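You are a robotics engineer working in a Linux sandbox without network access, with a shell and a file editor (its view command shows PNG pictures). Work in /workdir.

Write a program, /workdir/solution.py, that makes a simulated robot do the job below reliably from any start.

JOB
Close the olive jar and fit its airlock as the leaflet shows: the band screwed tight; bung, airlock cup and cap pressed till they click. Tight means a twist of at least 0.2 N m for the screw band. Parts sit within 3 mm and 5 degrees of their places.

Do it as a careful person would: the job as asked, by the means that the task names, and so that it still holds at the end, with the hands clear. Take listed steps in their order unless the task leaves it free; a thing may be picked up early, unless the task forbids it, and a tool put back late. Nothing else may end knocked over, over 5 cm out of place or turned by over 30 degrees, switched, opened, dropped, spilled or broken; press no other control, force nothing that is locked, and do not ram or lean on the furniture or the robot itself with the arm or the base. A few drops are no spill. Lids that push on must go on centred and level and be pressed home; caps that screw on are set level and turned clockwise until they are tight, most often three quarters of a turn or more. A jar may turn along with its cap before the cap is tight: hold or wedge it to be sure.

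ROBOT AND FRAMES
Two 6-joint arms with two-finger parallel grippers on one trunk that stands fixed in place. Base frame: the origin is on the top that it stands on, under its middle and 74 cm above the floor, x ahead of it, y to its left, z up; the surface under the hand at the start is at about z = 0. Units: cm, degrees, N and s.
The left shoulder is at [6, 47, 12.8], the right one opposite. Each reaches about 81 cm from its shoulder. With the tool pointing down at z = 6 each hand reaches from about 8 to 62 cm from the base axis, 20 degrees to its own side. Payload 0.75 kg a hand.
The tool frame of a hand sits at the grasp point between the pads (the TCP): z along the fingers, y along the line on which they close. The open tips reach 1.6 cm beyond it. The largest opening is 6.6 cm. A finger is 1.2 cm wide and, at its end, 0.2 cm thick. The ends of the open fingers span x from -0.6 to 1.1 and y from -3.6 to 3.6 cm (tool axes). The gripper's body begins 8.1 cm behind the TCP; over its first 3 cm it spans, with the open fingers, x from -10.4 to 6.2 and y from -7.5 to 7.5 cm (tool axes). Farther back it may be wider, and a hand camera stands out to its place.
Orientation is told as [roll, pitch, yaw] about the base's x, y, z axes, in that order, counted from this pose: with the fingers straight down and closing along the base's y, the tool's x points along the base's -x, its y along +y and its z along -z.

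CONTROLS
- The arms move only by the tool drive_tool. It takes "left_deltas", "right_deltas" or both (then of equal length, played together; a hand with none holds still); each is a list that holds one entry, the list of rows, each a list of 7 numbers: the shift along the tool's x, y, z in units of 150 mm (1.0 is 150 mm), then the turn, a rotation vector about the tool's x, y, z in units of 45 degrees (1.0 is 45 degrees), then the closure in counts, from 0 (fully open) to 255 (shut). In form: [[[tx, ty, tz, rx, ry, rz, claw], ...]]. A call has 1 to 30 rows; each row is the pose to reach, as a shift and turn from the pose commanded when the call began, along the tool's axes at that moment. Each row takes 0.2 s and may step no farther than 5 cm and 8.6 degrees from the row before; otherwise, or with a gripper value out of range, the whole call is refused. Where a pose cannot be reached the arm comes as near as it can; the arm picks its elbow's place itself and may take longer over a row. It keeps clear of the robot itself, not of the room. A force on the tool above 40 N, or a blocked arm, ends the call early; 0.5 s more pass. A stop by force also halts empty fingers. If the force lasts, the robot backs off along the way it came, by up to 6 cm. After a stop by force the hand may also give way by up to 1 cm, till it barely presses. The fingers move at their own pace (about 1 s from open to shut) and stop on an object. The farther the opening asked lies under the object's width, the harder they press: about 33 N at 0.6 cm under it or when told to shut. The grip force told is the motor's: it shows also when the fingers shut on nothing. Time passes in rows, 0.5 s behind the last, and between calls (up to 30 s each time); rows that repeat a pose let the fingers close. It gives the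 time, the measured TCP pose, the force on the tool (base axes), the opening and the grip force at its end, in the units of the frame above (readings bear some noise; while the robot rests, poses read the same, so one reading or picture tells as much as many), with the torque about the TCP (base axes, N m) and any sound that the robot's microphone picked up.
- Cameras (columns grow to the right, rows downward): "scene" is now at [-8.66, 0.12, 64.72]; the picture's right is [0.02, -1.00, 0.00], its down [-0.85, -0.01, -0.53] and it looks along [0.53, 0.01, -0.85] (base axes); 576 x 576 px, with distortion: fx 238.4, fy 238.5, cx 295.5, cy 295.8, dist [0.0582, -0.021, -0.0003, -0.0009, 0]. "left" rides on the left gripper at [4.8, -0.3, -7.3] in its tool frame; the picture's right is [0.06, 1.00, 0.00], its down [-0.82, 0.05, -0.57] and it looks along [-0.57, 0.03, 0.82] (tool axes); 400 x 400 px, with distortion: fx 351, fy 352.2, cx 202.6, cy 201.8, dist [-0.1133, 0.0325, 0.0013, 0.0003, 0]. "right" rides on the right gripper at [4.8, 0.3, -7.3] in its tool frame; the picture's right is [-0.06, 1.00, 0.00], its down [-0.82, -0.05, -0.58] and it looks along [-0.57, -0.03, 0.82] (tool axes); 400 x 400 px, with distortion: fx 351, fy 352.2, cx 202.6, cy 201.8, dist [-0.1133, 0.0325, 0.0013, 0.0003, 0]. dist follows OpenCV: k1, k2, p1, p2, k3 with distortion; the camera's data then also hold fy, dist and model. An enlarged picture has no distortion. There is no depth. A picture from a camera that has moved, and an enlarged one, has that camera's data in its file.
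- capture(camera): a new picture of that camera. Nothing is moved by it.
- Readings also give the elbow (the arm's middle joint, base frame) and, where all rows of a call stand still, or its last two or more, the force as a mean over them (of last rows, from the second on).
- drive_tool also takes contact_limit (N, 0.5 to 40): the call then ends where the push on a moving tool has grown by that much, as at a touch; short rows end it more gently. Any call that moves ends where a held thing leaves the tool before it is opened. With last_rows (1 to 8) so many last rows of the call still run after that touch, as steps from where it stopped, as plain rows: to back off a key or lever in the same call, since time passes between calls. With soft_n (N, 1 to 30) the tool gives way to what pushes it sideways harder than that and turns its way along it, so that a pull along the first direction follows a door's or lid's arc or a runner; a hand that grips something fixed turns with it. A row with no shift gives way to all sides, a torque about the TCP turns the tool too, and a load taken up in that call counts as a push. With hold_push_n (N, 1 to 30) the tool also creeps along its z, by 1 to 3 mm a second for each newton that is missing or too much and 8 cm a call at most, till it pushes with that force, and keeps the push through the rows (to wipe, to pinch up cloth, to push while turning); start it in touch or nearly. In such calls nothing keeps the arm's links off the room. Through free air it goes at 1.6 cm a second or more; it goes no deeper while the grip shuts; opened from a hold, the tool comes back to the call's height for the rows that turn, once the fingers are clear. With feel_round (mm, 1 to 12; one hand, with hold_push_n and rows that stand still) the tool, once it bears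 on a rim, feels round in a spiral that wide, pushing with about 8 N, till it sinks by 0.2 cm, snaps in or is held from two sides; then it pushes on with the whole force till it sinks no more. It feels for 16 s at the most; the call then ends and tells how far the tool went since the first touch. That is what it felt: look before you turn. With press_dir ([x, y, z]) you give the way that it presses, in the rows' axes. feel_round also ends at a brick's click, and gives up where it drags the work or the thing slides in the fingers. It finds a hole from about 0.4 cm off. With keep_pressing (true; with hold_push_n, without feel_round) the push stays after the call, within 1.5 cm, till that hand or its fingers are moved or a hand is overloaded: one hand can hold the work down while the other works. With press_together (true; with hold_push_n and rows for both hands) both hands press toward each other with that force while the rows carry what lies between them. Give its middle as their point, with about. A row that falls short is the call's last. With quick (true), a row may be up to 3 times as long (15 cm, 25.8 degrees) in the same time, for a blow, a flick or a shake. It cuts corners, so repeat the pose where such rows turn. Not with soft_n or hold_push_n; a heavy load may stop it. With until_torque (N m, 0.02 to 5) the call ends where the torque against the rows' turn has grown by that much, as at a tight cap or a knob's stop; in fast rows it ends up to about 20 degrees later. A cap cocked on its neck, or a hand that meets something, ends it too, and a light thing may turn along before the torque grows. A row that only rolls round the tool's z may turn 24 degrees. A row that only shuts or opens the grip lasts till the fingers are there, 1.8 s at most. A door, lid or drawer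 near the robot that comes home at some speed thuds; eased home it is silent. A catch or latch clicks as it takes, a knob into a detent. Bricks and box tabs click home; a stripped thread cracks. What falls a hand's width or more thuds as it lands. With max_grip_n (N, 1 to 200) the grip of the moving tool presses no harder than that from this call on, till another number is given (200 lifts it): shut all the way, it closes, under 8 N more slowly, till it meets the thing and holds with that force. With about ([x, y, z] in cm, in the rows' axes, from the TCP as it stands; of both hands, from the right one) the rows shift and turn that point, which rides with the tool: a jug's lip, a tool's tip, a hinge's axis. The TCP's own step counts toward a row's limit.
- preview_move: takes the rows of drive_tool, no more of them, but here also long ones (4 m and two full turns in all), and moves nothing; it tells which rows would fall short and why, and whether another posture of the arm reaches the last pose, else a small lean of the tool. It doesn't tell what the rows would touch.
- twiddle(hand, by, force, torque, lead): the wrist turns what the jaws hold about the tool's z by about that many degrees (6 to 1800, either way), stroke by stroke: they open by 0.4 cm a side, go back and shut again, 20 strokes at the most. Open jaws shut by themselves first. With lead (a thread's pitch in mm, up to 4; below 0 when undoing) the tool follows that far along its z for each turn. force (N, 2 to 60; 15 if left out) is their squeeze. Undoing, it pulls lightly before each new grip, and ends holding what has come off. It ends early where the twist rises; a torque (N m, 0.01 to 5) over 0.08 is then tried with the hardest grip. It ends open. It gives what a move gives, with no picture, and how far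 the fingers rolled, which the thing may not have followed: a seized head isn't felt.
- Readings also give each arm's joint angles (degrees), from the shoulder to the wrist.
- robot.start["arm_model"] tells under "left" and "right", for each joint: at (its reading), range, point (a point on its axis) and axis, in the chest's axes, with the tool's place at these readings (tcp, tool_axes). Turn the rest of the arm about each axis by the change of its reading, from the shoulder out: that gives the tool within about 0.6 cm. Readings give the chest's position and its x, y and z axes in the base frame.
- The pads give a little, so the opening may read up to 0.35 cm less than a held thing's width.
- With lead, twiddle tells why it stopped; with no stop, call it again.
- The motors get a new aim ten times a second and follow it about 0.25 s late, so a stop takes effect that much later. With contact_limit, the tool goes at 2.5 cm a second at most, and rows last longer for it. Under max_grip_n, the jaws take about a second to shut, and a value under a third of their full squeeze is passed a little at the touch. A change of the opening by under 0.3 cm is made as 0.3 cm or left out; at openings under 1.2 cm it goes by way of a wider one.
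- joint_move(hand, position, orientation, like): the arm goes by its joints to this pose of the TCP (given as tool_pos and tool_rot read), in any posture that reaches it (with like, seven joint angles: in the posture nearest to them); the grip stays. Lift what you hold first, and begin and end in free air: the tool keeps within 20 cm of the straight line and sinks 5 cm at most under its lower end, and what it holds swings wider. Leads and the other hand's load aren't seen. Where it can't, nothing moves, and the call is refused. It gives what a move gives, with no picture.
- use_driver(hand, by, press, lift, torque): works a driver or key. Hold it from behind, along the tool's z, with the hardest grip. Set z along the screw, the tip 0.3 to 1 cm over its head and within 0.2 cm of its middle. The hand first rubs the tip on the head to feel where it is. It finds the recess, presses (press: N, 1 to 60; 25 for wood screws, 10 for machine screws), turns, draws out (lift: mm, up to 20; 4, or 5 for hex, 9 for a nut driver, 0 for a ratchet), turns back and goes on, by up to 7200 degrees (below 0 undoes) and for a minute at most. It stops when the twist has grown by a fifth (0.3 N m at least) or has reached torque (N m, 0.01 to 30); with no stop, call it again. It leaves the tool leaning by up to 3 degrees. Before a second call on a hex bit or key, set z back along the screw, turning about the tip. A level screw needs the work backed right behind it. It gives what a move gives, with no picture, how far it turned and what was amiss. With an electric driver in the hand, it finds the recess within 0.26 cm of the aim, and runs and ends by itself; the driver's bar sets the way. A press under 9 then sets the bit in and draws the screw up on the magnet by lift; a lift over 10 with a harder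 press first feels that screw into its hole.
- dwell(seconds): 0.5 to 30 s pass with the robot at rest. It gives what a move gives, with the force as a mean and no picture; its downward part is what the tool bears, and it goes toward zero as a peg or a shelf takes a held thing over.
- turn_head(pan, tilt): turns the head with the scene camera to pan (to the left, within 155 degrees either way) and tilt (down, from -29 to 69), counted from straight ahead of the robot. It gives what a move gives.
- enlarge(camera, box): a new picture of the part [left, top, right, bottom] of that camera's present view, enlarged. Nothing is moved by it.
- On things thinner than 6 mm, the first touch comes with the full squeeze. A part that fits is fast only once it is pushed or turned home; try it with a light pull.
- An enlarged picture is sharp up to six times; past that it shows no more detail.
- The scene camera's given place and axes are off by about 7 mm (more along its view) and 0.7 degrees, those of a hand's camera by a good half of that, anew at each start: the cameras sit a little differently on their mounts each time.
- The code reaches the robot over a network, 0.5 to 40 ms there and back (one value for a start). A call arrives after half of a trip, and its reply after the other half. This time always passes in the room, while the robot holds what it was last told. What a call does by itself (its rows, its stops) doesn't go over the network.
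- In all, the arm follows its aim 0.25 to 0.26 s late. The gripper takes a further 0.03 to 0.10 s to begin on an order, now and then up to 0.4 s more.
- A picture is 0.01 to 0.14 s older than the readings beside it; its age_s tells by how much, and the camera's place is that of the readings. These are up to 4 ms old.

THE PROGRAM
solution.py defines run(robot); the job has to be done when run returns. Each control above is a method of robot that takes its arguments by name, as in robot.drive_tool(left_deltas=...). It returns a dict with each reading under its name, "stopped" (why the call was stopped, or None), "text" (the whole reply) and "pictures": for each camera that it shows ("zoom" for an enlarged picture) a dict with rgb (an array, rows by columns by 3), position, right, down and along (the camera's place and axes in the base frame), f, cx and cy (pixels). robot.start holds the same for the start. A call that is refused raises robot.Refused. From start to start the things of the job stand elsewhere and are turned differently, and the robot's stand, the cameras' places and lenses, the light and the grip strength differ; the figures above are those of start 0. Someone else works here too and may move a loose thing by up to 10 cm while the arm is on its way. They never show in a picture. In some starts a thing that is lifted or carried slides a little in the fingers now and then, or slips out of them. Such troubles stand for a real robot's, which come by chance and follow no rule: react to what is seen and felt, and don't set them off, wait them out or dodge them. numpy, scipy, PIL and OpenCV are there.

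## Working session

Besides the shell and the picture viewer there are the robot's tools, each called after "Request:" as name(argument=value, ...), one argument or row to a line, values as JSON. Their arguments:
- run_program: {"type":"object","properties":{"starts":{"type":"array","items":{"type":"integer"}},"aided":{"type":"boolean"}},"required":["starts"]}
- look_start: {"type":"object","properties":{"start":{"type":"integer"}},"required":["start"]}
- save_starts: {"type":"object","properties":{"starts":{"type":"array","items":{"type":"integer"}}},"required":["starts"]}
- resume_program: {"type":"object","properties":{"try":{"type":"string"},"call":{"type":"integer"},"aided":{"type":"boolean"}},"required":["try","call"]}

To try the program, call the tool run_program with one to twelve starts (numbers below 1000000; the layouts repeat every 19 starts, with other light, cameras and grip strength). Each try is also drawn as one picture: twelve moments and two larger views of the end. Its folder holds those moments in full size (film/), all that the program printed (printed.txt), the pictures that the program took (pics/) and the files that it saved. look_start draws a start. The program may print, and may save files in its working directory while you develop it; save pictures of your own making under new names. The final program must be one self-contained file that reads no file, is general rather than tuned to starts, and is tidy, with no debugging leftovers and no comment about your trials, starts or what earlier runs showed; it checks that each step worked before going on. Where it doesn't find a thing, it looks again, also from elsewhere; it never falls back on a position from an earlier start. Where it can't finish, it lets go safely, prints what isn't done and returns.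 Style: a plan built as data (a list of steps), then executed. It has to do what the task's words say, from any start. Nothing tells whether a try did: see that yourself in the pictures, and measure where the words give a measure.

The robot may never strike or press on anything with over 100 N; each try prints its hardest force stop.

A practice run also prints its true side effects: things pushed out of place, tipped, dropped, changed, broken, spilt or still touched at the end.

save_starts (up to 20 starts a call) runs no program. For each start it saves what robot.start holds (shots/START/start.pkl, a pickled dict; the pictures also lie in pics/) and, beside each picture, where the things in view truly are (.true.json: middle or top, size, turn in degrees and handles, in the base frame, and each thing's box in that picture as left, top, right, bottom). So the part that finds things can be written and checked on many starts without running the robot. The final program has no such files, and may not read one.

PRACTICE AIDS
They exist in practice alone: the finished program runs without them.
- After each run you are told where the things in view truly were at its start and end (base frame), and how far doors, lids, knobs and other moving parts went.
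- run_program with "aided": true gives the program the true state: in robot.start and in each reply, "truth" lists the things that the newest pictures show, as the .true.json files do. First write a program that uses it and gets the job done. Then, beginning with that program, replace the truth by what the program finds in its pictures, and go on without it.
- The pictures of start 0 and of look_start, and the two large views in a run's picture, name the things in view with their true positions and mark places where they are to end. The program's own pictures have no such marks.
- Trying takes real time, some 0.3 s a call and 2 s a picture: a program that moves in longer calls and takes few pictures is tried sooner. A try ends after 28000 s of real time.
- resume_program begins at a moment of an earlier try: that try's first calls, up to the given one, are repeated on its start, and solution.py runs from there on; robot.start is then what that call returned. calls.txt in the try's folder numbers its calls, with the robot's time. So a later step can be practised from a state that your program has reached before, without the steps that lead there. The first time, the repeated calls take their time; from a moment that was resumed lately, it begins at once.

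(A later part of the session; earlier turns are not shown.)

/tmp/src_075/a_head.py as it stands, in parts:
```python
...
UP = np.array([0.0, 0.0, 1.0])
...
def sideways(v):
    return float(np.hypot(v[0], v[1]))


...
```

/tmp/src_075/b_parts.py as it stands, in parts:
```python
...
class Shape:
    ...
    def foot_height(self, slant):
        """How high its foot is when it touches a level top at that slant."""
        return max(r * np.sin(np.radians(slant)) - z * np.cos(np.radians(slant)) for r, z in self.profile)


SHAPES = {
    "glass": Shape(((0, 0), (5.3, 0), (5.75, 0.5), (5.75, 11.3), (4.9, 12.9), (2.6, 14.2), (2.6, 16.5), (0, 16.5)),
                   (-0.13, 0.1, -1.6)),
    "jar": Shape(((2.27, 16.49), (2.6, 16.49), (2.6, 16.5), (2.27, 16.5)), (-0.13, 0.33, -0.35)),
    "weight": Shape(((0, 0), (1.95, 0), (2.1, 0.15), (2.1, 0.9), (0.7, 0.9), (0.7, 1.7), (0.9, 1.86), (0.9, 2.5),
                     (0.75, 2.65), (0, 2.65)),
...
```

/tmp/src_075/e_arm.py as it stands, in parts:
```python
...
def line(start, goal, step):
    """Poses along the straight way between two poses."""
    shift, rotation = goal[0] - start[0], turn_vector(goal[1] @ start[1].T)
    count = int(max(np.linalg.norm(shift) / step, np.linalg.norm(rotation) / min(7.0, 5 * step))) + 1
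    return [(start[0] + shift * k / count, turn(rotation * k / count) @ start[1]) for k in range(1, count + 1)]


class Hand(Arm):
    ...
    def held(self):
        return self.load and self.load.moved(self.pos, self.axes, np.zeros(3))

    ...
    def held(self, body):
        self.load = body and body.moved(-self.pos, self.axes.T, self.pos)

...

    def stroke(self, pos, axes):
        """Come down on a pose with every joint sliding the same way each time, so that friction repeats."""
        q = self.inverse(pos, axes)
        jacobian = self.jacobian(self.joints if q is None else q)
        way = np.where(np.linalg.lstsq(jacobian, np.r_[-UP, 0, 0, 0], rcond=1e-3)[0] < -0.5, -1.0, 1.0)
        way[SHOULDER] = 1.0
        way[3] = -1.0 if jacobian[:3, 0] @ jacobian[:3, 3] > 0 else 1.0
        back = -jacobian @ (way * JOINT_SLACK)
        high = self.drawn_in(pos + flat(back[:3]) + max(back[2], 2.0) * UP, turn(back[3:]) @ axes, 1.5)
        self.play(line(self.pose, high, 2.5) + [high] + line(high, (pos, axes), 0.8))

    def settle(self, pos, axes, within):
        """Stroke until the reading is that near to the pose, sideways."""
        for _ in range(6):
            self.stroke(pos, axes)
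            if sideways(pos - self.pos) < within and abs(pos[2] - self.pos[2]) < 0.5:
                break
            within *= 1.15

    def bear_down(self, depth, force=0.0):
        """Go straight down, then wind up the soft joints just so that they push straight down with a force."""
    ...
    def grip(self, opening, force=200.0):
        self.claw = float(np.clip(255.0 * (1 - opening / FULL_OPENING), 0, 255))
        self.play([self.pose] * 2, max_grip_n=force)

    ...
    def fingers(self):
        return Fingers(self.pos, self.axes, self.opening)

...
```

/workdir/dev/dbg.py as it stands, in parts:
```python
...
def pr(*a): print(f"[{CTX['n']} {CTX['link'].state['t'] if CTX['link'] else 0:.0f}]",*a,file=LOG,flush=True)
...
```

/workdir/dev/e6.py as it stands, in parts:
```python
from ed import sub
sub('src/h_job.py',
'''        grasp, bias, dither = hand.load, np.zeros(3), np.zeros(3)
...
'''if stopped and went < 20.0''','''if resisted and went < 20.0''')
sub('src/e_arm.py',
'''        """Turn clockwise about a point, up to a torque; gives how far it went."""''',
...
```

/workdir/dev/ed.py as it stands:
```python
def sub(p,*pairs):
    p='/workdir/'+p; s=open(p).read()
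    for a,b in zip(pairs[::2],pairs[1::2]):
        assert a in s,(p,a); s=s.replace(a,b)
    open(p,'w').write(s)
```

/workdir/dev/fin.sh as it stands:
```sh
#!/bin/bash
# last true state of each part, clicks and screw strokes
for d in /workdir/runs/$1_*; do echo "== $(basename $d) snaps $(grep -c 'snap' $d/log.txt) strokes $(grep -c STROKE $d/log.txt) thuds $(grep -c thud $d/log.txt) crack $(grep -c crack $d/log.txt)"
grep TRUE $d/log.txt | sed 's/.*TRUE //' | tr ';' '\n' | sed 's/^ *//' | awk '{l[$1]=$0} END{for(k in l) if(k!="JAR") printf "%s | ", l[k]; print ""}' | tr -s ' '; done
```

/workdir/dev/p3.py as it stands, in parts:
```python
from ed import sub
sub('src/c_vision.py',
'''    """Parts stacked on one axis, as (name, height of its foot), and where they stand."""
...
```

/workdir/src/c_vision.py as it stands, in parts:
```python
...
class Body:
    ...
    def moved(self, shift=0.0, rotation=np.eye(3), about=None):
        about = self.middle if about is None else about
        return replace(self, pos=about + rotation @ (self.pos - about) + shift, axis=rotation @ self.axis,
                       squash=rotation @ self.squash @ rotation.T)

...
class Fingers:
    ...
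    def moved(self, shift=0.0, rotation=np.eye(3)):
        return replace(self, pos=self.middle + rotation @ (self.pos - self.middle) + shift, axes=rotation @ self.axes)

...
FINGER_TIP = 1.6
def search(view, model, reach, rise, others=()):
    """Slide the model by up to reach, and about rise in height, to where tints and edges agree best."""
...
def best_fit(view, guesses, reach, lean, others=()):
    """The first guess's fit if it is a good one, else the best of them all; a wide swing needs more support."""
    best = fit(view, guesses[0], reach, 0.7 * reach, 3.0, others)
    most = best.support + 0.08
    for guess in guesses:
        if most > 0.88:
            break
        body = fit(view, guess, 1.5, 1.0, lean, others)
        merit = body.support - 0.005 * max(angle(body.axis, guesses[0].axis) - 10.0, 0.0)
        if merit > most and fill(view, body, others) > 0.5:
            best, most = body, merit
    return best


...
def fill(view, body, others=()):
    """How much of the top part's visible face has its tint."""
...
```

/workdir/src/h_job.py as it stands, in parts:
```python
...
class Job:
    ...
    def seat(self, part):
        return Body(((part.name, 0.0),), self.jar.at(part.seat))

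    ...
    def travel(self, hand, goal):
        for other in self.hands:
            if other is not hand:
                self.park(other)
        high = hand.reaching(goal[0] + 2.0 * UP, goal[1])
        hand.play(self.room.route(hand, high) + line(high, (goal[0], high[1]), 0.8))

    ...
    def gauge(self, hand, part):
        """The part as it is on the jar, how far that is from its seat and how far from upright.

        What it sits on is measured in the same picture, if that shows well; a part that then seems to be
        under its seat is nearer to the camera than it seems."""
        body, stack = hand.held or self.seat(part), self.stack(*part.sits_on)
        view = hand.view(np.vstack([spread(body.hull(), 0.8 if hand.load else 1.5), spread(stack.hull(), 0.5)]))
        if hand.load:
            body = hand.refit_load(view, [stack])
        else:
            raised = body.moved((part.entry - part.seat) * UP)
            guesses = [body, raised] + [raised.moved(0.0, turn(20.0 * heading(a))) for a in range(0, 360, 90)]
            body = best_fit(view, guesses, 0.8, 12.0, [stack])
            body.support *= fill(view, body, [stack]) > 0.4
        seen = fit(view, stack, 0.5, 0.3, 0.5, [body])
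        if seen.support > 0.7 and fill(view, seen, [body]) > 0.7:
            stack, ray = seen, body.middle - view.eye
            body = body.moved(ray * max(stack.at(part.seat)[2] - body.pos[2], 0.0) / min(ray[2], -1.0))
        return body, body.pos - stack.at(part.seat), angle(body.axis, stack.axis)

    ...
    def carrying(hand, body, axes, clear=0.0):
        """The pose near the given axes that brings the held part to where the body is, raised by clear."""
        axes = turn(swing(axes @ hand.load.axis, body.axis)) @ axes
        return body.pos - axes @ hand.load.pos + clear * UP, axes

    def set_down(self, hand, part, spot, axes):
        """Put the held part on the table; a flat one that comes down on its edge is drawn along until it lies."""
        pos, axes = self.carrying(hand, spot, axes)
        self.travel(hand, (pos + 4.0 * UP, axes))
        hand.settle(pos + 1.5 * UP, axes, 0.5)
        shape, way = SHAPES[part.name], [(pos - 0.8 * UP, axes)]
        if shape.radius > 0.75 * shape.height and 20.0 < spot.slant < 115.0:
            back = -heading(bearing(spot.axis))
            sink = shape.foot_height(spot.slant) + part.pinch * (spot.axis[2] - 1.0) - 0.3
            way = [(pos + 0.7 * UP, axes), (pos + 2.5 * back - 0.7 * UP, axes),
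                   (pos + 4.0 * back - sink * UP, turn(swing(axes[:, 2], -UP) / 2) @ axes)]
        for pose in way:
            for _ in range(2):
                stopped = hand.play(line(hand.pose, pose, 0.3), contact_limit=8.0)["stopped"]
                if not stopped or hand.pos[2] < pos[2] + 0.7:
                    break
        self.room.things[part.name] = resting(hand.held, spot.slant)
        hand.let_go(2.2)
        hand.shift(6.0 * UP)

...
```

View /workdir/m1.png

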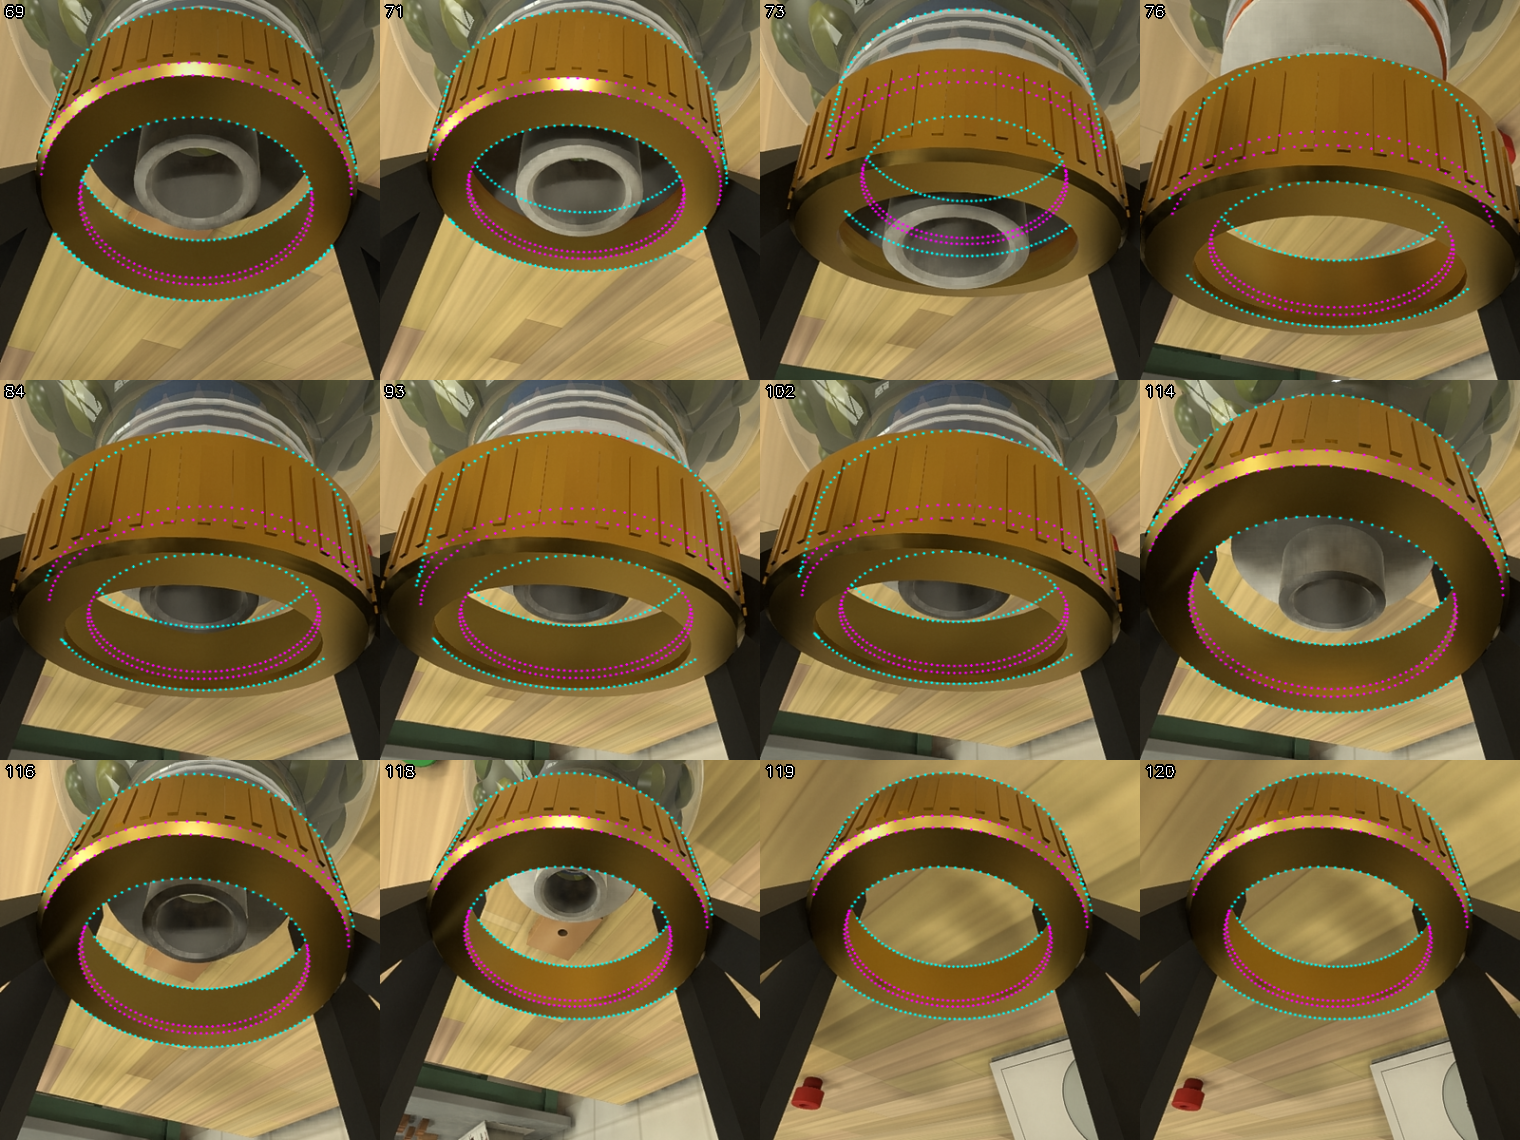

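```bash
cd /workdir && python3 - <<'E'
import glob,re
rows=[]
for f in sorted(glob.glob('runs/0[5-9]*/log.txt')):
    L=open(f).read().split('\n'); g=None
    for i,l in enumerate(L):
        if 'GAUGE' in l and 'held' in l: g=l
        if 'FEEL' in l and g:
            nx=next((x for x in L[i+1:i+40] if 'GAUGE' in x),None)
            def P(x):
                m=re.search(r'GAUGE (\w+) held \[(.*?)\] slant ([\d.]+) sup ([\d.]+) w ([\d.]+)',x or '')
                return (m[1],[float(v) for v in m[2].split()],float(m[3]),float(m[4]),float(m[5])) if m else None
            a,b=P(g),P(nx); w=[float(v) for v in re.search(r'went \[(.*?)\]',l)[1].split()]
            if a and b: rows.append((a[0],a[2],f[5:-8],a[1][2],w[2],b[1][2],b[2],a[4],b[4]))
for r in sorted(rows): print('%s slant %.1f %s z %.2f went %.2f -> z %.2f slant %.1f w %.2f %.2f'%r)
E
```

```text
band slant 0.2 052_start59 z 1.27 went -0.66 -> z 0.63 slant 1.0 w 5.72 5.72
band slant 0.2 074_start146 z 1.28 went -0.68 -> z 0.61 slant 0.5 w 5.73 5.70
band slant 0.2 077_start408 z 1.27 went -0.64 -> z 0.66 slant 0.3 w 5.86 5.82
band slant 0.3 074_start103 z 1.30 went -0.63 -> z 0.77 slant 3.0 w 5.70 5.70
band slant 0.4 066_start160 z 1.50 went -0.92 -> z 0.70 slant 0.8 w 5.71 5.71
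band slant 0.5 068_start90 z 1.26 went -0.62 -> z 0.66 slant 0.2 w 5.74 5.74
band slant 0.5 072_start97 z 1.44 went -0.78 -> z 0.65 slant 0.1 w 5.70 5.70
band slant 0.5 074_start103 z 1.49 went -0.52 -> z 1.02 slant 6.8 w 5.70 5.70
band slant 0.6 052_start53 z 1.41 went -0.71 -> z 0.80 slant 2.3 w 5.72 5.70
band slant 0.6 066_start242 z 1.26 went -0.01 -> z 0.73 slant 1.7 w 5.71 5.71
band slant 0.6 077_start400 z 1.18 went -0.63 -> z 0.64 slant 1.0 w 5.72 5.70
band slant 0.7 068_start87 z 1.22 went -0.67 -> z 0.69 slant 0.8 w 5.85 5.83
band slant 0.7 071_start47 z 1.30 went -0.82 -> z 0.67 slant 0.6 w 5.72 5.70
band slant 0.9 066_start156 z 1.24 went -0.62 -> z 0.67 slant 0.2 w 5.73 5.70
band slant 0.9 072_start114 z 1.43 went -0.83 -> z 0.70 slant 0.5 w 5.70 5.71
band slant 0.9 077_start407 z 1.32 went -0.62 -> z 0.79 slant 4.1 w 5.72 5.72
band slant 1.0 068_start79 z 1.20 went -0.60 -> z 0.65 slant 0.4 w 5.86 5.82
band slant 1.0 074_start105 z 1.29 went -0.68 -> z 0.69 slant 0.2 w 5.71 5.71
band slant 1.1 051_start48 z 1.31 went -0.64 -> z 0.67 slant 1.1 w 5.68 5.70
band slant 1.2 068_start86 z 1.16 went -0.59 -> z 0.64 slant 0.9 w 5.72 5.69
band slant 1.2 074_start109 z 1.42 went -0.06 -> z 0.71 slant 1.2 w 5.70 5.70
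band slant 1.3 054_start66 z 1.18 went -0.63 -> z 0.63 slant 0.5 w 5.88 5.87
band slant 1.3 067_start72 z 1.40 went -0.70 -> z 0.78 slant 2.5 w 5.71 5.69
band slant 1.5 076_start312 z 1.42 went -0.73 -> z 0.70 slant 0.5 w 5.71 5.71
band slant 1.8 071_start302 z 1.13 went -0.58 -> z 0.64 slant 1.5 w 5.92 5.88
band slant 1.8 074_start109 z 1.07 went -0.59 -> z 0.61 slant 2.4 w 5.74 5.70
band slant 2.2 071_start301 z 1.37 went -0.95 -> z 0.66 slant 0.1 w 5.80 5.70
band slant 2.3 051_start40 z 1.21 went -0.79 -> z 0.69 slant 0.2 w 5.88 5.81
band slant 2.3 077_start406 z 1.42 went -1.08 -> z 0.69 slant 0.6 w 5.85 5.72
band slant 2.4 072_start96 z 1.04 went -0.68 -> z 0.59 slant 1.8 w 5.87 5.78
band slant 2.7 052_start55 z 1.16 went -0.59 -> z 0.67 slant 0.3 w 5.91 5.88
band slant 2.7 054_start89 z 1.19 went -0.60 -> z 0.67 slant 0.4 w 5.70 5.70
band slant 3.4 071_start17 z 1.13 went -0.53 -> z 0.71 slant 0.8 w 5.84 5.72
band slant 3.7 054_start67 z 1.13 went -0.61 -> z 0.60 slant 0.1 w 5.74 5.72
band slant 4.8 071_start165 z 1.18 went -0.37 -> z 0.64 slant 0.2 w 5.81 5.71
band slant 5.4 051_start39 z 1.17 went -0.44 -> z 0.65 slant 0.4 w 5.73 5.73
band slant 5.6 072_start93 z 0.93 went -0.32 -> z 0.68 slant 0.2 w 5.87 5.73
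band slant 5.6 074_start112 z 1.21 went -0.57 -> z 0.69 slant 0.5 w 5.90 5.88
band slant 6.4 071_start19 z 1.00 went -0.42 -> z 0.67 slant 0.6 w 5.72 5.69
band slant 6.4 071_start45 z 0.95 went -0.39 -> z 0.68 slant 0.6 w 5.77 5.70
band slant 6.9 068_start82 z 0.97 went -0.39 -> z 0.65 slant 1.8 w 5.76 5.68
band slant 7.1 077_start401 z 1.23 went -2.26 -> z -0.74 slant 5.9 w 5.74 5.42
band slant 7.2 067_start106 z 1.03 went -0.44 -> z 0.63 slant 1.0 w 5.85 5.73
band slant 7.5 052_start57 z 0.92 went -0.39 -> z 0.65 slant 0.2 w 5.88 5.85
band slant 7.6 071_start307 z 0.96 went -0.34 -> z 0.69 slant 0.7 w 5.71 5.71
bung slant 0.2 052_start50 z 1.18 went -1.09 -> z 0.10 slant 0.4 w 2.52 2.49
bung slant 0.2 066_start187 z 1.19 went -1.22 -> z 0.00 slant 0.5 w 2.50 2.50
bung slant 0.2 068_start88 z 1.19 went -1.05 -> z 0.13 slant 0.8 w 2.49 2.49
bung slant 0.2 071_start302 z 1.19 went -0.56 -> z 0.86 slant 22.7 w 2.69 2.68
bung slant 0.3 067_start63 z 1.18 went -1.08 -> z 0.09 slant 0.1 w 2.49 2.49
bung slant 0.3 072_start121 z 1.17 went -1.06 -> z 0.11 slant 0.3 w 2.51 2.51
bung slant 0.3 077_start405 z 1.19 went -1.07 -> z 0.11 slant 0.7 w 2.51 2.51
bung slant 0.3 077_start408 z 1.19 went -0.68 -> z 0.09 slant 1.8 w 2.69 2.69
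bung slant 0.3 077_start409 z 1.19 went -1.09 -> z 0.13 slant 3.7 w 2.50 2.50
bung slant 0.4 067_start73 z 1.19 went -1.10 -> z 0.16 slant 5.3 w 2.48 2.48
bung slant 0.4 074_start146 z 1.17 went -0.11 -> z 1.24 slant 2.4 w 2.50 2.50
bung slant 0.5 051_start38 z 1.22 went -0.07 -> z 1.13 slant 3.0 w 2.50 2.50
bung slant 0.5 054_start83 z 1.19 went -1.10 -> z 0.11 slant 0.9 w 2.50 2.50
bung slant 0.5 066_start242 z 1.19 went -1.07 -> z 0.17 slant 7.6 w 2.49 2.49
bung slant 0.5 074_start109 z 1.20 went -1.09 -> z 0.11 slant 0.5 w 2.48 2.48
bung slant 0.6 051_start42 z 1.20 went -0.83 -> z 0.00 slant 0.1 w 2.51 2.51
bung slant 0.6 051_start48 z 1.18 went -1.05 -> z 0.13 slant 3.0 w 2.49 2.49
bung slant 0.6 067_start242 z 1.17 went -1.05 -> z 0.10 slant 0.6 w 2.49 2.49
bung slant 0.6 068_start84 z 1.19 went -0.84 -> z 0.35 slant 0.9 w 2.49 2.49
bung slant 0.6 077_start406 z 1.18 went -1.09 -> z 0.10 slant 0.9 w 2.49 2.49
bung slant 0.7 068_start80 z 1.19 went -1.05 -> z 0.11 slant 0.2 w 2.50 2.50
bung slant 0.7 068_start81 z 1.17 went -0.66 -> z 0.11 slant 0.7 w 2.62 2.52
bung slant 0.7 071_start17 z 1.21 went -1.10 -> z 0.18 slant 5.1 w 2.48 2.48
bung slant 0.8 051_start43 z 1.19 went -1.08 -> z 0.11 slant 1.0 w 2.52 2.52
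bung slant 0.8 054_start66 z 1.18 went -1.04 -> z 0.11 slant 1.1 w 2.49 2.49
bung slant 0.8 072_start133 z 1.21 went -0.11 -> z 1.13 slant 2.6 w 2.48 2.48
bung slant 0.8 072_start97 z 1.21 went -1.12 -> z 0.21 slant 4.1 w 2.67 2.51
bung slant 0.8 076_start314 z 1.21 went -0.65 -> z 0.59 slant 1.3 w 2.49 2.49
bung slant 0.9 051_start38 z 1.32 went -0.05 -> z 1.33 slant 1.4 w 2.50 2.50
bung slant 0.9 071_start19 z 1.19 went -1.12 -> z 0.11 slant 3.2 w 2.48 2.48
bung slant 0.9 074_start146 z 1.17 went -0.04 -> z 1.22 slant 2.8 w 2.50 2.50
bung slant 1.0 051_start49 z 1.25 went -1.30 -> z 0.17 slant 1.9 w 2.48 2.50
bung slant 1.0 071_start165 z 1.20 went -1.11 -> z 0.11 slant 5.3 w 2.52 2.52
bung slant 1.1 074_start107 z 1.18 went -1.10 -> z 0.13 slant 3.5 w 2.50 2.50
bung slant 1.1 074_start146 z 1.18 went -1.09 -> z 0.11 slant 1.0 w 2.50 2.50
bung slant 1.2 068_start90 z 1.23 went -0.01 -> z 1.26 slant 1.9 w 2.48 2.48
bung slant 1.2 072_start93 z 1.18 went -1.09 -> z 0.10 slant 3.5 w 2.68 2.67
bung slant 1.3 071_start47 z 1.17 went -0.63 -> z 0.01 slant 1.1 w 2.49 2.49
bung slant 1.4 074_start103 z 1.15 went -0.64 -> z 0.11 slant 2.3 w 2.51 2.51
bung slant 1.5 052_start58 z 1.19 went -1.04 -> z 0.16 slant 2.5 w 2.48 2.48
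bung slant 1.5 067_start242 z 1.19 went -0.03 -> z 1.19 slant 1.1 w 2.49 2.49
bung slant 1.5 074_start100 z 1.18 went -1.06 -> z 0.11 slant 2.0 w 2.49 2.49
bung slant 1.5 077_start405 z 1.20 went -0.04 -> z 1.11 slant 0.9 w 2.51 2.51
bung slant 1.6 054_start89 z 1.25 went -1.13 -> z 0.11 slant 1.1 w 2.50 2.50
bung slant 1.6 068_start90 z 1.25 went -0.60 -> z 0.07 slant 2.0 w 2.48 2.48
bung slant 1.6 072_start133 z 1.24 went -1.09 -> z 0.23 slant 4.8 w 2.48 2.48
bung slant 1.6 074_start105 z 1.23 went -1.11 -> z 0.14 slant 0.9 w 2.49 2.49
bung slant 2.2 077_start411 z 1.20 went -0.69 -> z 0.10 slant 1.2 w 2.50 2.50
bung slant 2.3 068_start79 z 0.97 went -0.76 -> z 0.11 slant 2.3 w 2.50 2.50
bung slant 2.3 076_start312 z 1.17 went -1.14 -> z 0.18 slant 5.9 w 2.65 2.52
bung slant 2.5 052_start56 z 1.20 went -1.20 -> z 0.15 slant 2.4 w 2.64 2.50
bung slant 2.5 077_start404 z 1.15 went -0.98 -> z 0.08 slant 0.2 w 2.49 2.49
bung slant 2.8 052_start60 z 1.19 went -1.06 -> z 0.00 slant 0.7 w 2.69 2.69
bung slant 2.9 054_start62 z 1.20 went -1.10 -> z 0.12 slant 1.5 w 2.50 2.50
bung slant 3.0 071_start303 z 1.18 went -0.65 -> z 0.15 slant 2.8 w 2.52 2.52
bung slant 3.5 052_start54 z 1.17 went -0.57 -> z 0.10 slant 0.8 w 2.50 2.50
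bung slant 3.5 054_start70 z 0.89 went -0.69 -> z 0.10 slant 1.9 w 2.48 2.48
bung slant 4.2 077_start405 z 0.88 went -0.43 -> z 0.32 slant 9.5 w 2.65 2.59
bung slant 7.0 067_start75 z 1.00 went -0.66 -> z 0.10 slant 2.7 w 2.65 2.65
lid slant 0.1 052_start58 z 0.57 went 0.03 -> z 0.49 slant 0.4 w 2.39 2.36
lid slant 0.2 052_start58 z 0.51 went 0.01 -> z 0.51 slant 0.2 w 2.39 2.39
lid slant 0.6 052_start58 z 0.51 went 0.02 -> z 0.57 slant 1.2 w 2.39 2.39
lid slant 0.7 052_start58 z 0.53 went -0.12 -> z 0.50 slant 4.5 w 2.39 2.39
lid slant 0.9 054_start67 z 0.44 went -0.05 -> z 0.44 slant 1.5 w 2.40 2.40
lid slant 1.3 066_start106 z 0.45 went -0.22 -> z 0.40 slant 13.3 w 2.39 2.39
lid slant 3.3 077_start404 z 0.43 went -0.55 -> z -0.11 slant 0.5 w 2.41 2.39
lid slant 3.5 066_start106 z 0.46 went -0.63 -> z -0.05 slant 0.4 w 2.38 2.38
lid slant 3.8 074_start113 z 0.37 went -0.56 -> z -0.15 slant 1.3 w 2.41 2.40
lid slant 3.9 067_start75 z 0.40 went -0.59 -> z -0.14 slant 1.0 w 2.38 2.38
lid slant 3.9 071_start19 z 0.38 went -0.54 -> z -0.21 slant 8.4 w 2.38 2.38
lid slant 4.4 077_start406 z 0.42 went -0.61 -> z -0.11 slant 0.7 w 2.41 2.39
lid slant 5.6 077_start402 z 0.27 went -0.54 -> z -0.16 slant 2.3 w 2.38 2.38
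lid slant 5.6 077_start410 z 0.34 went -0.54 -> z -0.15 slant 0.7 w 2.39 2.39
lid slant 6.4 066_start149 z 0.41 went -0.64 -> z -0.07 slant 6.0 w 2.45 2.44
lid slant 7.1 052_start58 z 0.46 went -0.01 -> z 0.47 slant 1.9 w 2.39 2.39
lid slant 7.2 051_start40 z 0.31 went -0.51 -> z -0.14 slant 6.3 w 2.38 2.38
lid slant 7.5 072_start93 z 0.43 went -0.54 -> z -0.11 slant 6.1 w 2.39 2.38
lid slant 7.6 052_start54 z 0.27 went -0.52 -> z -0.15 slant 2.0 w 2.40 2.38
lid slant 7.7 052_start57 z 0.27 went -0.47 -> z -0.10 slant 6.9 w 2.45 2.45
lid slant 7.7 054_start67 z 0.24 went -0.41 -> z -0.12 slant 1.7 w 2.42 2.40
lid slant 7.8 066_start106 z 0.27 went -0.48 -> z -0.17 slant 2.9 w 2.39 2.39
lid slant 7.8 068_start80 z 0.25 went -0.47 -> z -0.10 slant 1.2 w 2.44 2.41
lid slant 7.9 068_start91 z 0.28 went -0.43 -> z 0.00 slant 0.2 w 2.40 2.40
lid slant 8.0 066_start124 z 0.25 went -0.45 -> z -0.15 slant 1.4 w 2.41 2.40
lid slant 8.0 066_start156 z 0.36 went -0.46 -> z -0.02 slant 4.6 w 2.43 2.40
lid slant 8.0 066_start165 z 0.24 went -0.45 -> z -0.17 slant 2.2 w 2.40 2.40
lid slant 8.1 052_start58 z 0.32 went -0.37 -> z -0.03 slant 2.7 w 2.39 2.39
lid slant 8.1 067_start68 z 0.27 went -0.39 -> z -0.08 slant 0.5 w 2.37 2.37
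lid slant 8.1 076_start314 z 0.26 went -0.45 -> z -0.05 slant 0.7 w 2.43 2.43
lid slant 8.2 052_start58 z 0.39 went -0.48 -> z -0.03 slant 0.4 w 2.39 2.39
lid slant 8.6 077_start408 z 0.32 went -0.11 -> z -0.20 slant 1.7 w 2.43 2.40
lid slant 9.1 077_start402 z 0.36 went -0.68 -> z -0.25 slant 2.5 w 2.38 2.38
lid slant 15.6 072_start93 z 0.74 went -0.48 -> z 0.30 slant 6.2 w 2.42 2.39
```

```bash
cd /workdir && dev/fin.sh 077 | cut -c1-420; for s in 400 408 404; do echo == $s; grep -E "JAR|TROUBLE|\] (put|screw|click|flatten|centre) " runs/077_start$s/log.txt | sed 's/TRUE.*JAR/JAR/' | cut -c1-120 | tr '\n' ';'; echo; done
```

```text
== 077_start400 snaps 3 strokes 7 thuds 0 crack 0
bung [ 0.1 -0.1 18.4] tilt 0 | cap [ 0.1 -0.1 24.7] tilt 0 | weight [ 0. 0. 14.4] tilt 0 | lid [ 0.1 -0.1 17.2] tilt 0 | cup [ 0.1 -0.1 21.4] tilt 0 | band [ 0. 0. 16.2] tilt 0 yaw 87.0 | seal [ 0. 0. 16.3] tilt 0 | float [ 0.2 0. 22.1] tilt 0 | 
== 077_start401 snaps 0 strokes 0 thuds 0 crack 0
weight [-0.1 -0.1 14.4] tilt 0 | lid [-0.1 -0.2 17.2] tilt 0 | band [-0.8 1.4 21.7] tilt 1 yaw -19.0 | seal [ 0. -0.1 16.3] tilt 0 | 
== 077_start402 snaps 3 strokes 7 thuds 0 crack 0
bung [-0.1 0. 18.4] tilt 0 | cap [ 0. 0. 24.7] tilt 0 | weight [ 0. 0. 14.4] tilt 0 | lid [-0.1 0. 17.2] tilt 0 | cup [-0.1 0. 21.4] tilt 0 | band [ 0. 0. 16.2] tilt 0 yaw 168.0 | seal [ 0. 0. 16.3] tilt 0 | float [ 0. -0.1 22.1] tilt 0 | 
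== 077_start403 snaps 3 strokes 7 thuds 0 crack 0
bung [-0.1 0.2 18.4] tilt 0 | cap [-0.1 0.2 24.7] tilt 0 | weight [ 0. 0. 14.4] tilt 0 | lid [-0.1 0.2 17.2] tilt 0 | cup [-0.1 0.1 21.4] tilt 0 | band [ 0. 0. 16.2] tilt 0 yaw -137.0 | seal [-0.1 0.1 16.3] tilt 0 | float [ 0. 0. 22.1] tilt 0 | 
== 077_start404 snaps 3 strokes 7 thuds 0 crack 0
bung [-0.1 0. 18.4] tilt 0 | cap [-0.1 0. 24.7] tilt 0 | weight [ 0. -0.2 14.4] tilt 0 | lid [-0.1 0. 17.2] tilt 0 | cup [-0.1 0. 21.4] tilt 0 | band [ 0. 0. 16.2] tilt 0 yaw -126.0 | seal [-0.1 0.1 16.3] tilt 0 | float [-0.1 0.1 22.1] tilt 0 | 
== 077_start405 snaps 3 strokes 7 thuds 0 crack 0
bung [-0.1 -0.1 18.4] tilt 0 | cap [-0.1 -0.1 24.7] tilt 0 | weight [ 0. 0. 14.4] tilt 0 | lid [-0.1 -0.1 17.2] tilt 0 | cup [-0.1 -0.1 21.4] tilt 0 | band [ 0. 0. 16.2] tilt 0 yaw -155.0 | seal [-0.1 0. 16.3] tilt 0 | float [-0.1 0. 22.1] tilt 0 | 
== 077_start406 snaps 3 strokes 7 thuds 0 crack 0
bung [-0.1 0.1 18.4] tilt 0 | cap [-0.1 0.1 24.7] tilt 0 | weight [-0.1 0. 14.4] tilt 0 | lid [-0.1 0.1 17.2] tilt 0 | cup [-0.1 0.1 21.4] tilt 0 | band [ 0. 0. 16.2] tilt 0 yaw -61.0 | seal [ 0. 0. 16.3] tilt 0 | float [ 0. 0. 22.1] tilt 0 | 
== 077_start407 snaps 3 strokes 7 thuds 0 crack 0
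bung [ 0. 0.2 18.4] tilt 0 | cap [ 0. 0.2 24.7] tilt 0 | weight [ 0. 0.1 14.4] tilt 0 | lid [ 0. 0.2 17.2] tilt 0 | cup [ 0. 0.2 21.4] tilt 0 | band [ 0. 0. 16.2] tilt 0 yaw -85.0 | seal [ 0.1 0.1 16.3] tilt 0 | float [-0.1 0. 22.1] tilt 0 | 
== 077_start408 snaps 3 strokes 7 thuds 0 crack 0
bung [-0.1 0.1 18.4] tilt 0 | cap [-0.1 0.1 24.7] tilt 0 | weight [-0.1 0.1 14.4] tilt 0 | lid [-0.1 0.1 17.2] tilt 0 | cup [-0.1 0. 21.4] tilt 0 | band [ 0. 0. 16.2] tilt 0 yaw -21.0 | seal [-0.1 0. 16.3] tilt 0 | float [-0.1 0. 22.1] tilt 0 | 
== 077_start409 snaps 3 strokes 7 thuds 0 crack 0
bung [ 0. 0. 18.4] tilt 0 | cap [ 0. 0. 24.7] tilt 0 | weight [ 0. -0.1 14.4] tilt 0 | lid [ 0. 0. 17.2] tilt 0 | cup [ 0. 0. 21.4] tilt 0 | band [ 0. 0. 16.2] tilt 0 yaw -73.0 | seal [ 0. 0. 16.3] tilt 0 | float [ 0. 0.1 22.1] tilt 0 | 
== 077_start410 snaps 3 strokes 7 thuds 0 crack 0
bung [ 0. -0.1 18.4] tilt 0 | cap [ 0. -0.1 24.7] tilt 0 | weight [ 0. 0. 14.4] tilt 0 | lid [ 0. -0.1 17.2] tilt 0 | cup [ 0. -0.1 21.4] tilt 0 | band [ 0. 0. 16.2] tilt 0 yaw 73.0 | seal [ 0. 0. 16.3] tilt 0 | float [ 0. 0. 22.1] tilt 0 | 
== 077_start411 snaps 3 strokes 7 thuds 0 crack 0
bung [ 0. 0. 18.4] tilt 0 | cap [ 0. 0. 24.7] tilt 0 | weight [ 0. 0.1 14.4] tilt 0 | lid [ 0. 0. 17.2] tilt 0 | cup [ 0. 0. 21.4] tilt 0 | band [ 0. 0. 16.2] tilt 0 yaw 156.0 | seal [ 0. 0.1 16.3] tilt 0 | float [ 0. 0.1 22.1] tilt 0 | 
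== 400
[3 6]    JAR [28.0, 5.3, 8.3, -153.0, 0];[8 6] put weight;[43 85] put seal;[72 134] flatten seal;[85 156] put lid;[109 197] put band;[130 248]    JAR [28.0, 5.2, 8.3, -153.0, 0];[134 254] screw band;[152 288]    JAR [27.9, 5.3, 8.3, -153.0, 0];[164 314]    JAR [27.7, 5.7, 8.3, -158.0, 0];[181 348]    JAR [27.6, 5.8, 8.3, -160.0, 0];[205 396]    JAR [27.4, 5.8, 8.3, -162.0, 0];[218 416]    JAR [27.3, 5.9, 8.3, -163.0, 0];[225 425] put bung;[256 492] click bung;[269 515] put cup;[306 592] click cup;[315 608] put float;[363 696] centre float;[365 699] put cap;[423 804] click cap;
== 408
[3 7]    JAR [30.5, 10.1, 8.3, 68.0, 0];[8 7] put weight;[31 64] put seal;[54 104] flatten seal;[77 137] put lid;[105 201]    JAR [30.5, 10.1, 8.3, 67.0, 0];[109 206] put band;[134 251] screw band;[152 285]    JAR [30.2, 10.4, 8.3, 63.0, 0];[172 324]    JAR [30.2, 10.6, 8.3, 61.0, 0];[188 354]    JAR [30.0, 10.8, 8.3, 58.0, 0];[202 382]    JAR [30.0, 10.8, 8.3, 57.0, 0];[217 412]    JAR [29.9, 10.9, 8.3, 56.0, 0];[233 438]    JAR [29.8, 11.0, 8.3, 55.0, 0];[240 448] put bung;[269 530]    JAR [29.8, 11.0, 8.3, 54.0, 0];[273 538] click bung;[285 558] put cup;[342 668] click cup;[363 701] put float;[423 811] centre float;[425 814] put cap;[430 829] TROUBLE the cap is not where it was expected;[438 835] put cap;[495 939] click cap;
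== 404
[3 6]    JAR [16.9, 6.6, 8.3, -31.0, 0];[8 6] put weight;[35 73]    JAR [16.9, 6.6, 8.3, -32.0, 0];[35 73] put seal;[65 122] flatten seal;[79 144] put lid;[114 223] put band;[155 295] screw band;[236 456]    JAR [16.9, 6.6, 8.3, -33.0, 0];[256 487] put bung;[298 602] click bung;[323 644] put cup;[335 673] TROUBLE there is no free way for the left arm;[348 693] put cup;[379 766] click cup;[397 794] put float;[439 865] centre float;[441 868] put cap;[475 927] click cap;
```

```bash
cd /workdir && python3 - <<'E'
import glob,re,collections
C=collections.defaultdict(list)
for f in sorted(glob.glob('runs/07*/log.txt')):
    for l in open(f):
        m=re.search(r'fit#(\d+) (\w+) moved.*sup ([\d.]+) fill ([\d.]+)',l)
        if m and float(m[3])>=0.8: C[m[2]].append((float(m[4]),f[5:-8],m[1],m[3]))
import numpy as np
for n,v in C.items():
    a=np.array([x[0] for x in v]); print(n,len(a),np.percentile(a,[1,5,25,50]).round(2),(a<0.3).sum(),[x for x in sorted(v)[:6]])
E
```

```text
weight 488 [0.75 0.83 0.91 0.93] 0 [(0.66, '077_start402', '14', '0.83'), (0.66, '077_start402', '20', '0.81'), (0.69, '071_start304', '24', '0.82'), (0.73, '072_start127', '21', '0.83'), (0.73, '072_start96', '15', '0.82'), (0.75, '071_start19', '20', '0.86')]
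jar 474 [0.77 0.88 0.96 0.98] 0 [(0.39, '074_start113', '41', '0.84'), (0.52, '076_start314', '31', '0.92'), (0.63, '077_start404', '33', '0.80'), (0.76, '074_start117', '48', '0.93'), (0.76, '077_start406', '50', '0.84'), (0.77, '072_start133', '36', '0.84')]
seal 883 [0.   0.46 0.85 0.9 ] 37 [(0.0, '071_start165', '60', '0.90'), (0.0, '071_start302', '75', '0.96'), (0.0, '071_start303', '65', '0.97'), (0.0, '071_start307', '47', '0.94'), (0.0, '071_start45', '78', '0.84'), (0.0, '072_start114', '65', '0.85')]
lid 539 [0.89 0.92 0.96 0.98] 0 [(0.88, '072_start127', '49', '0.88'), (0.89, '071_start165', '49', '0.86'), (0.89, '071_start47', '45', '0.82'), (0.89, '074_start104', '44', '0.84'), (0.89, '074_start104', '46', '0.86'), (0.89, '074_start110', '58', '0.80')]
band 1018 [0.62 0.65 0.73 0.78] 1 [(0.12, '077_start401', '73', '0.87'), (0.54, '072_start98', '64', '0.92'), (0.55, '074_start103', '77', '0.81'), (0.57, '072_start98', '65', '0.97'), (0.58, '072_start98', '66', '0.97'), (0.6, '072_start99', '143', '0.81')]
bung 1320 [0.7  0.77 0.85 0.89] 0 [(0.56, '074_start107', '206', '0.98'), (0.58, '074_start107', '204', '0.96'), (0.61, '077_start408', '109', '0.86'), (0.62, '077_start408', '110', '0.96'), (0.62, '077_start408', '112', '0.96'), (0.66, '072_start108', '113', '0.88')]
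cup 888 [0.87 0.91 0.96 0.97] 0 [(0.82, '071_start17', '194', '0.98'), (0.82, '077_start402', '203', '0.96'), (0.84, '071_start17', '196', '0.95'), (0.84, '074_start112', '186', '0.97'), (0.84, '077_start409', '207', '0.98'), (0.85, '071_start17', '197', '0.96')]
float 705 [0.62 0.79 0.92 0.95] 0 [(0.56, '072_start121', '208', '0.99'), (0.57, '072_start114', '196', '0.97'), (0.58, '074_start146', '334', '1.00'), (0.59, '072_start102', '230', '1.00'), (0.6, '071_start311', '267', '0.92'), (0.6, '072_start94', '228', '1.00')]
cap 638 [0.56 0.83 0.96 0.97] 0 [(0.4, '071_start19', '256', '0.97'), (0.48, '071_start304', '222', '0.99'), (0.49, '071_start19', '255', '0.94'), (0.51, '072_start133', '279', '0.98'), (0.52, '071_start19', '254', '0.97'), (0.54, '071_start19', '253', '0.93')]
```

```bash
cd /workdir && cat > /tmp/e.py <<'E'
from ed import sub
sub('src/c_vision.py','''    most = best.support + 0.08
''','''    most = best.support + 0.08 if fill(view, best, others) > 0.3 else 0.5
''')
sub('src/e_arm.py','''    def stroke(self, pos, axes):''','''    def stroke(self, pos, axes, **options):''',
'''line(high, (pos, axes), 0.8))

    def settle(self, pos, axes, within):''','''line(high, (pos, axes), 0.8), **options)

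    def settle(self, pos, axes, within, **options):''',
'''            self.stroke(pos, axes)
            if sideways(pos''','''            self.stroke(pos, axes, **options)
            if sideways(pos''')
sub('src/h_job.py','''        """Put the held part on the table; a flat one that comes down on its edge is drawn along until it lies."""
        pos, axes = self.carrying(hand, spot, axes)
        self.travel(hand, (pos + 4.0 * UP, axes))
        hand.settle(pos + 1.5 * UP, axes, 0.5)
        shape, way = SHAPES[part.name], [(pos - 0.8 * UP, axes)]
''','''        """Put the held part on the table; a flat one that comes down on its edge is drawn along until it lies.

        If it has slid up between the fingers, their tips are the first to come down."""
        shape, (pos, axes) = SHAPES[part.name], self.carrying(hand, spot, axes)
        table = spot.pos[2] - shape.foot_height(spot.slant)
        pos[2] = max(pos[2], table - FINGER_TIP * axes[2, 2])
        self.travel(hand, (pos + 4.0 * UP, axes))
        hand.settle(pos + 1.5 * UP, axes, 0.5, contact_limit=20.0)
        way = [(pos - 0.8 * UP, axes)]
''',
'''        What it sits on is measured in the same picture, if that shows well; a part that then seems to be
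        under its seat is nearer to the camera than it seems."""
''','''        A held part that should be well under its seat has slid up between the fingers.  What it sits on is measured
        in the same picture, if that shows well; a part that then seems to be under its seat is nearer than it seems."""
        if hand.load and (sunk := self.seat(part).pos[2] - hand.held.pos[2]) > 0.5:
            hand.held = hand.held.moved((sunk + part.short) * UP)
''')
E
PYTHONPATH=dev python3 /tmp/e.py; awk 'length>120' src/*.py
cat > dev/x_slide.py <<'E'
_align=Job.align; ONCE={}
def align(self,hand,part,axes,bias):
    if part.name in SLIDE and part.name not in ONCE:
        ONCE[part.name]=1
        h=_align(self,hand,part,axes,bias+0.55*hand.axes[:,1]*(1,1,0))
        hand.grip(0.0,3.0); hand.bear_down(h-part.short+1.2); hand.grip(0.0,part.force); pr('FORCED SLIDE')
        return part.short
    return _align(self,hand,part,axes,bias)
Job.align=align
SLIDE=('band','bung','lid')
E
dev/mk.sh x_slide.py full.py
```

```text
(no output)
```

Request:
run_program(
  starts=[401,403],
  aided=true,
)

```text
start 401: the program ran to its end; ended at 1334 s after 701 calls; force stops 0; side effects: none; picture: runs/078_start401/film.png
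truly, at the start (base frame, cm): olive jar middle [28.8, -4.4, 8.3], turned -92.0 degrees; stoneware weight middle [10.5, 6.9, 1.3], turned 84.0 degrees; rubber seal middle [19.1, 23.4, 0.4], turned -59.0 degrees; lid with a hole middle [43.6, 2.6, 1.1], turned 43.0 degrees; airlock float middle [29.1, -16.4, 1.7], turned -14.0 degrees; screw band middle [32.6, 16.7, 0.9], turned 0.0 degrees; rubber bung middle [46.8, -14.0, 1.3], turned 47.0 degrees; airlock cup middle [21.3, 5.3, 1.8], turned -85.0 degrees; airlock cap middle [17.5, -9.9, 0.6], turned 17.0 degrees; airlock holder middle [35.5, -21.0, 1.1], turned -90.0 degrees; leaflet middle [61.9, 25.5, 13.3], turned -89.0 degrees
truly, at the end (base frame, cm): olive jar middle [32.6, -9.8, 8.3], turned -92.0 degrees; stoneware weight middle [32.5, -9.9, 14.4], turned -25.0 degrees; lid with a hole middle [32.6, -9.9, 17.2], turned 91.0 degrees; screw band middle [32.6, -9.8, 16.2], turned 124.0 degrees; rubber bung middle [32.6, -9.9, 18.4], turned -9.0 degrees; airlock cup middle [32.6, -9.9, 21.4], turned -139.0 degrees; airlock cap middle [32.6, -9.9, 24.6], turned 11.0 degrees; airlock holder middle [35.5, -21.0, 1.1], turned -90.0 degrees; leaflet middle [61.9, 25.5, 13.3], turned -89.0 degrees
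put weight: the place of the weight is not to be seen
put lid: the lid does not go into its place
put band: the band does not go into its place
put bung: the right hand has lost what it held
put cup: the right arm does not reach its goal
done

start 403: the program ran to its end; ended at 1074 s after 565 calls; force stops 0; side effects: none; picture: runs/078_start403/film.png
truly, at the start (base frame, cm): olive jar middle [24.5, 10.4, 8.3], turned 9.0 degrees; stoneware weight middle [24.0, 27.7, 1.3], turned 175.0 degrees; rubber seal middle [9.1, 25.2, 0.4], turned -80.0 degrees; lid with a hole middle [38.2, 8.8, 1.1], turned 15.0 degrees; airlock float middle [13.2, -20.2, 1.7], turned -71.0 degrees; screw band middle [28.1, 36.6, 0.9], turned 87.0 degrees; rubber bung middle [15.6, -10.1, 1.3], turned 3.0 degrees; airlock cup middle [35.4, -18.6, 1.8], turned -22.0 degrees; airlock cap middle [23.2, -32.5, 0.6], turned 102.0 degrees; airlock holder middle [30.5, -6.0, 1.1], turned -90.0 degrees; leaflet middle [56.2, 28.3, 13.3], turned -91.0 degrees
truly, at the end (base frame, cm): olive jar middle [24.4, 10.5, 8.3], turned 6.0 degrees; stoneware weight middle [24.6, 10.5, 14.4], turned 156.0 degrees; lid with a hole middle [24.4, 10.5, 17.2], turned 2.0 degrees; screw band middle [24.4, 10.5, 16.2], turned -141.0 degrees; rubber bung middle [24.4, 10.5, 18.4], turned 9.0 degrees; airlock cup middle [24.4, 10.5, 21.4], turned -103.0 degrees; airlock cap middle [24.4, 10.5, 24.6], turned 160.0 degrees; leaflet middle [56.2, 28.3, 13.3], turned -91.0 degrees
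put band: the band does not go into its place
put bung: the left hand has lost what it held
done
```

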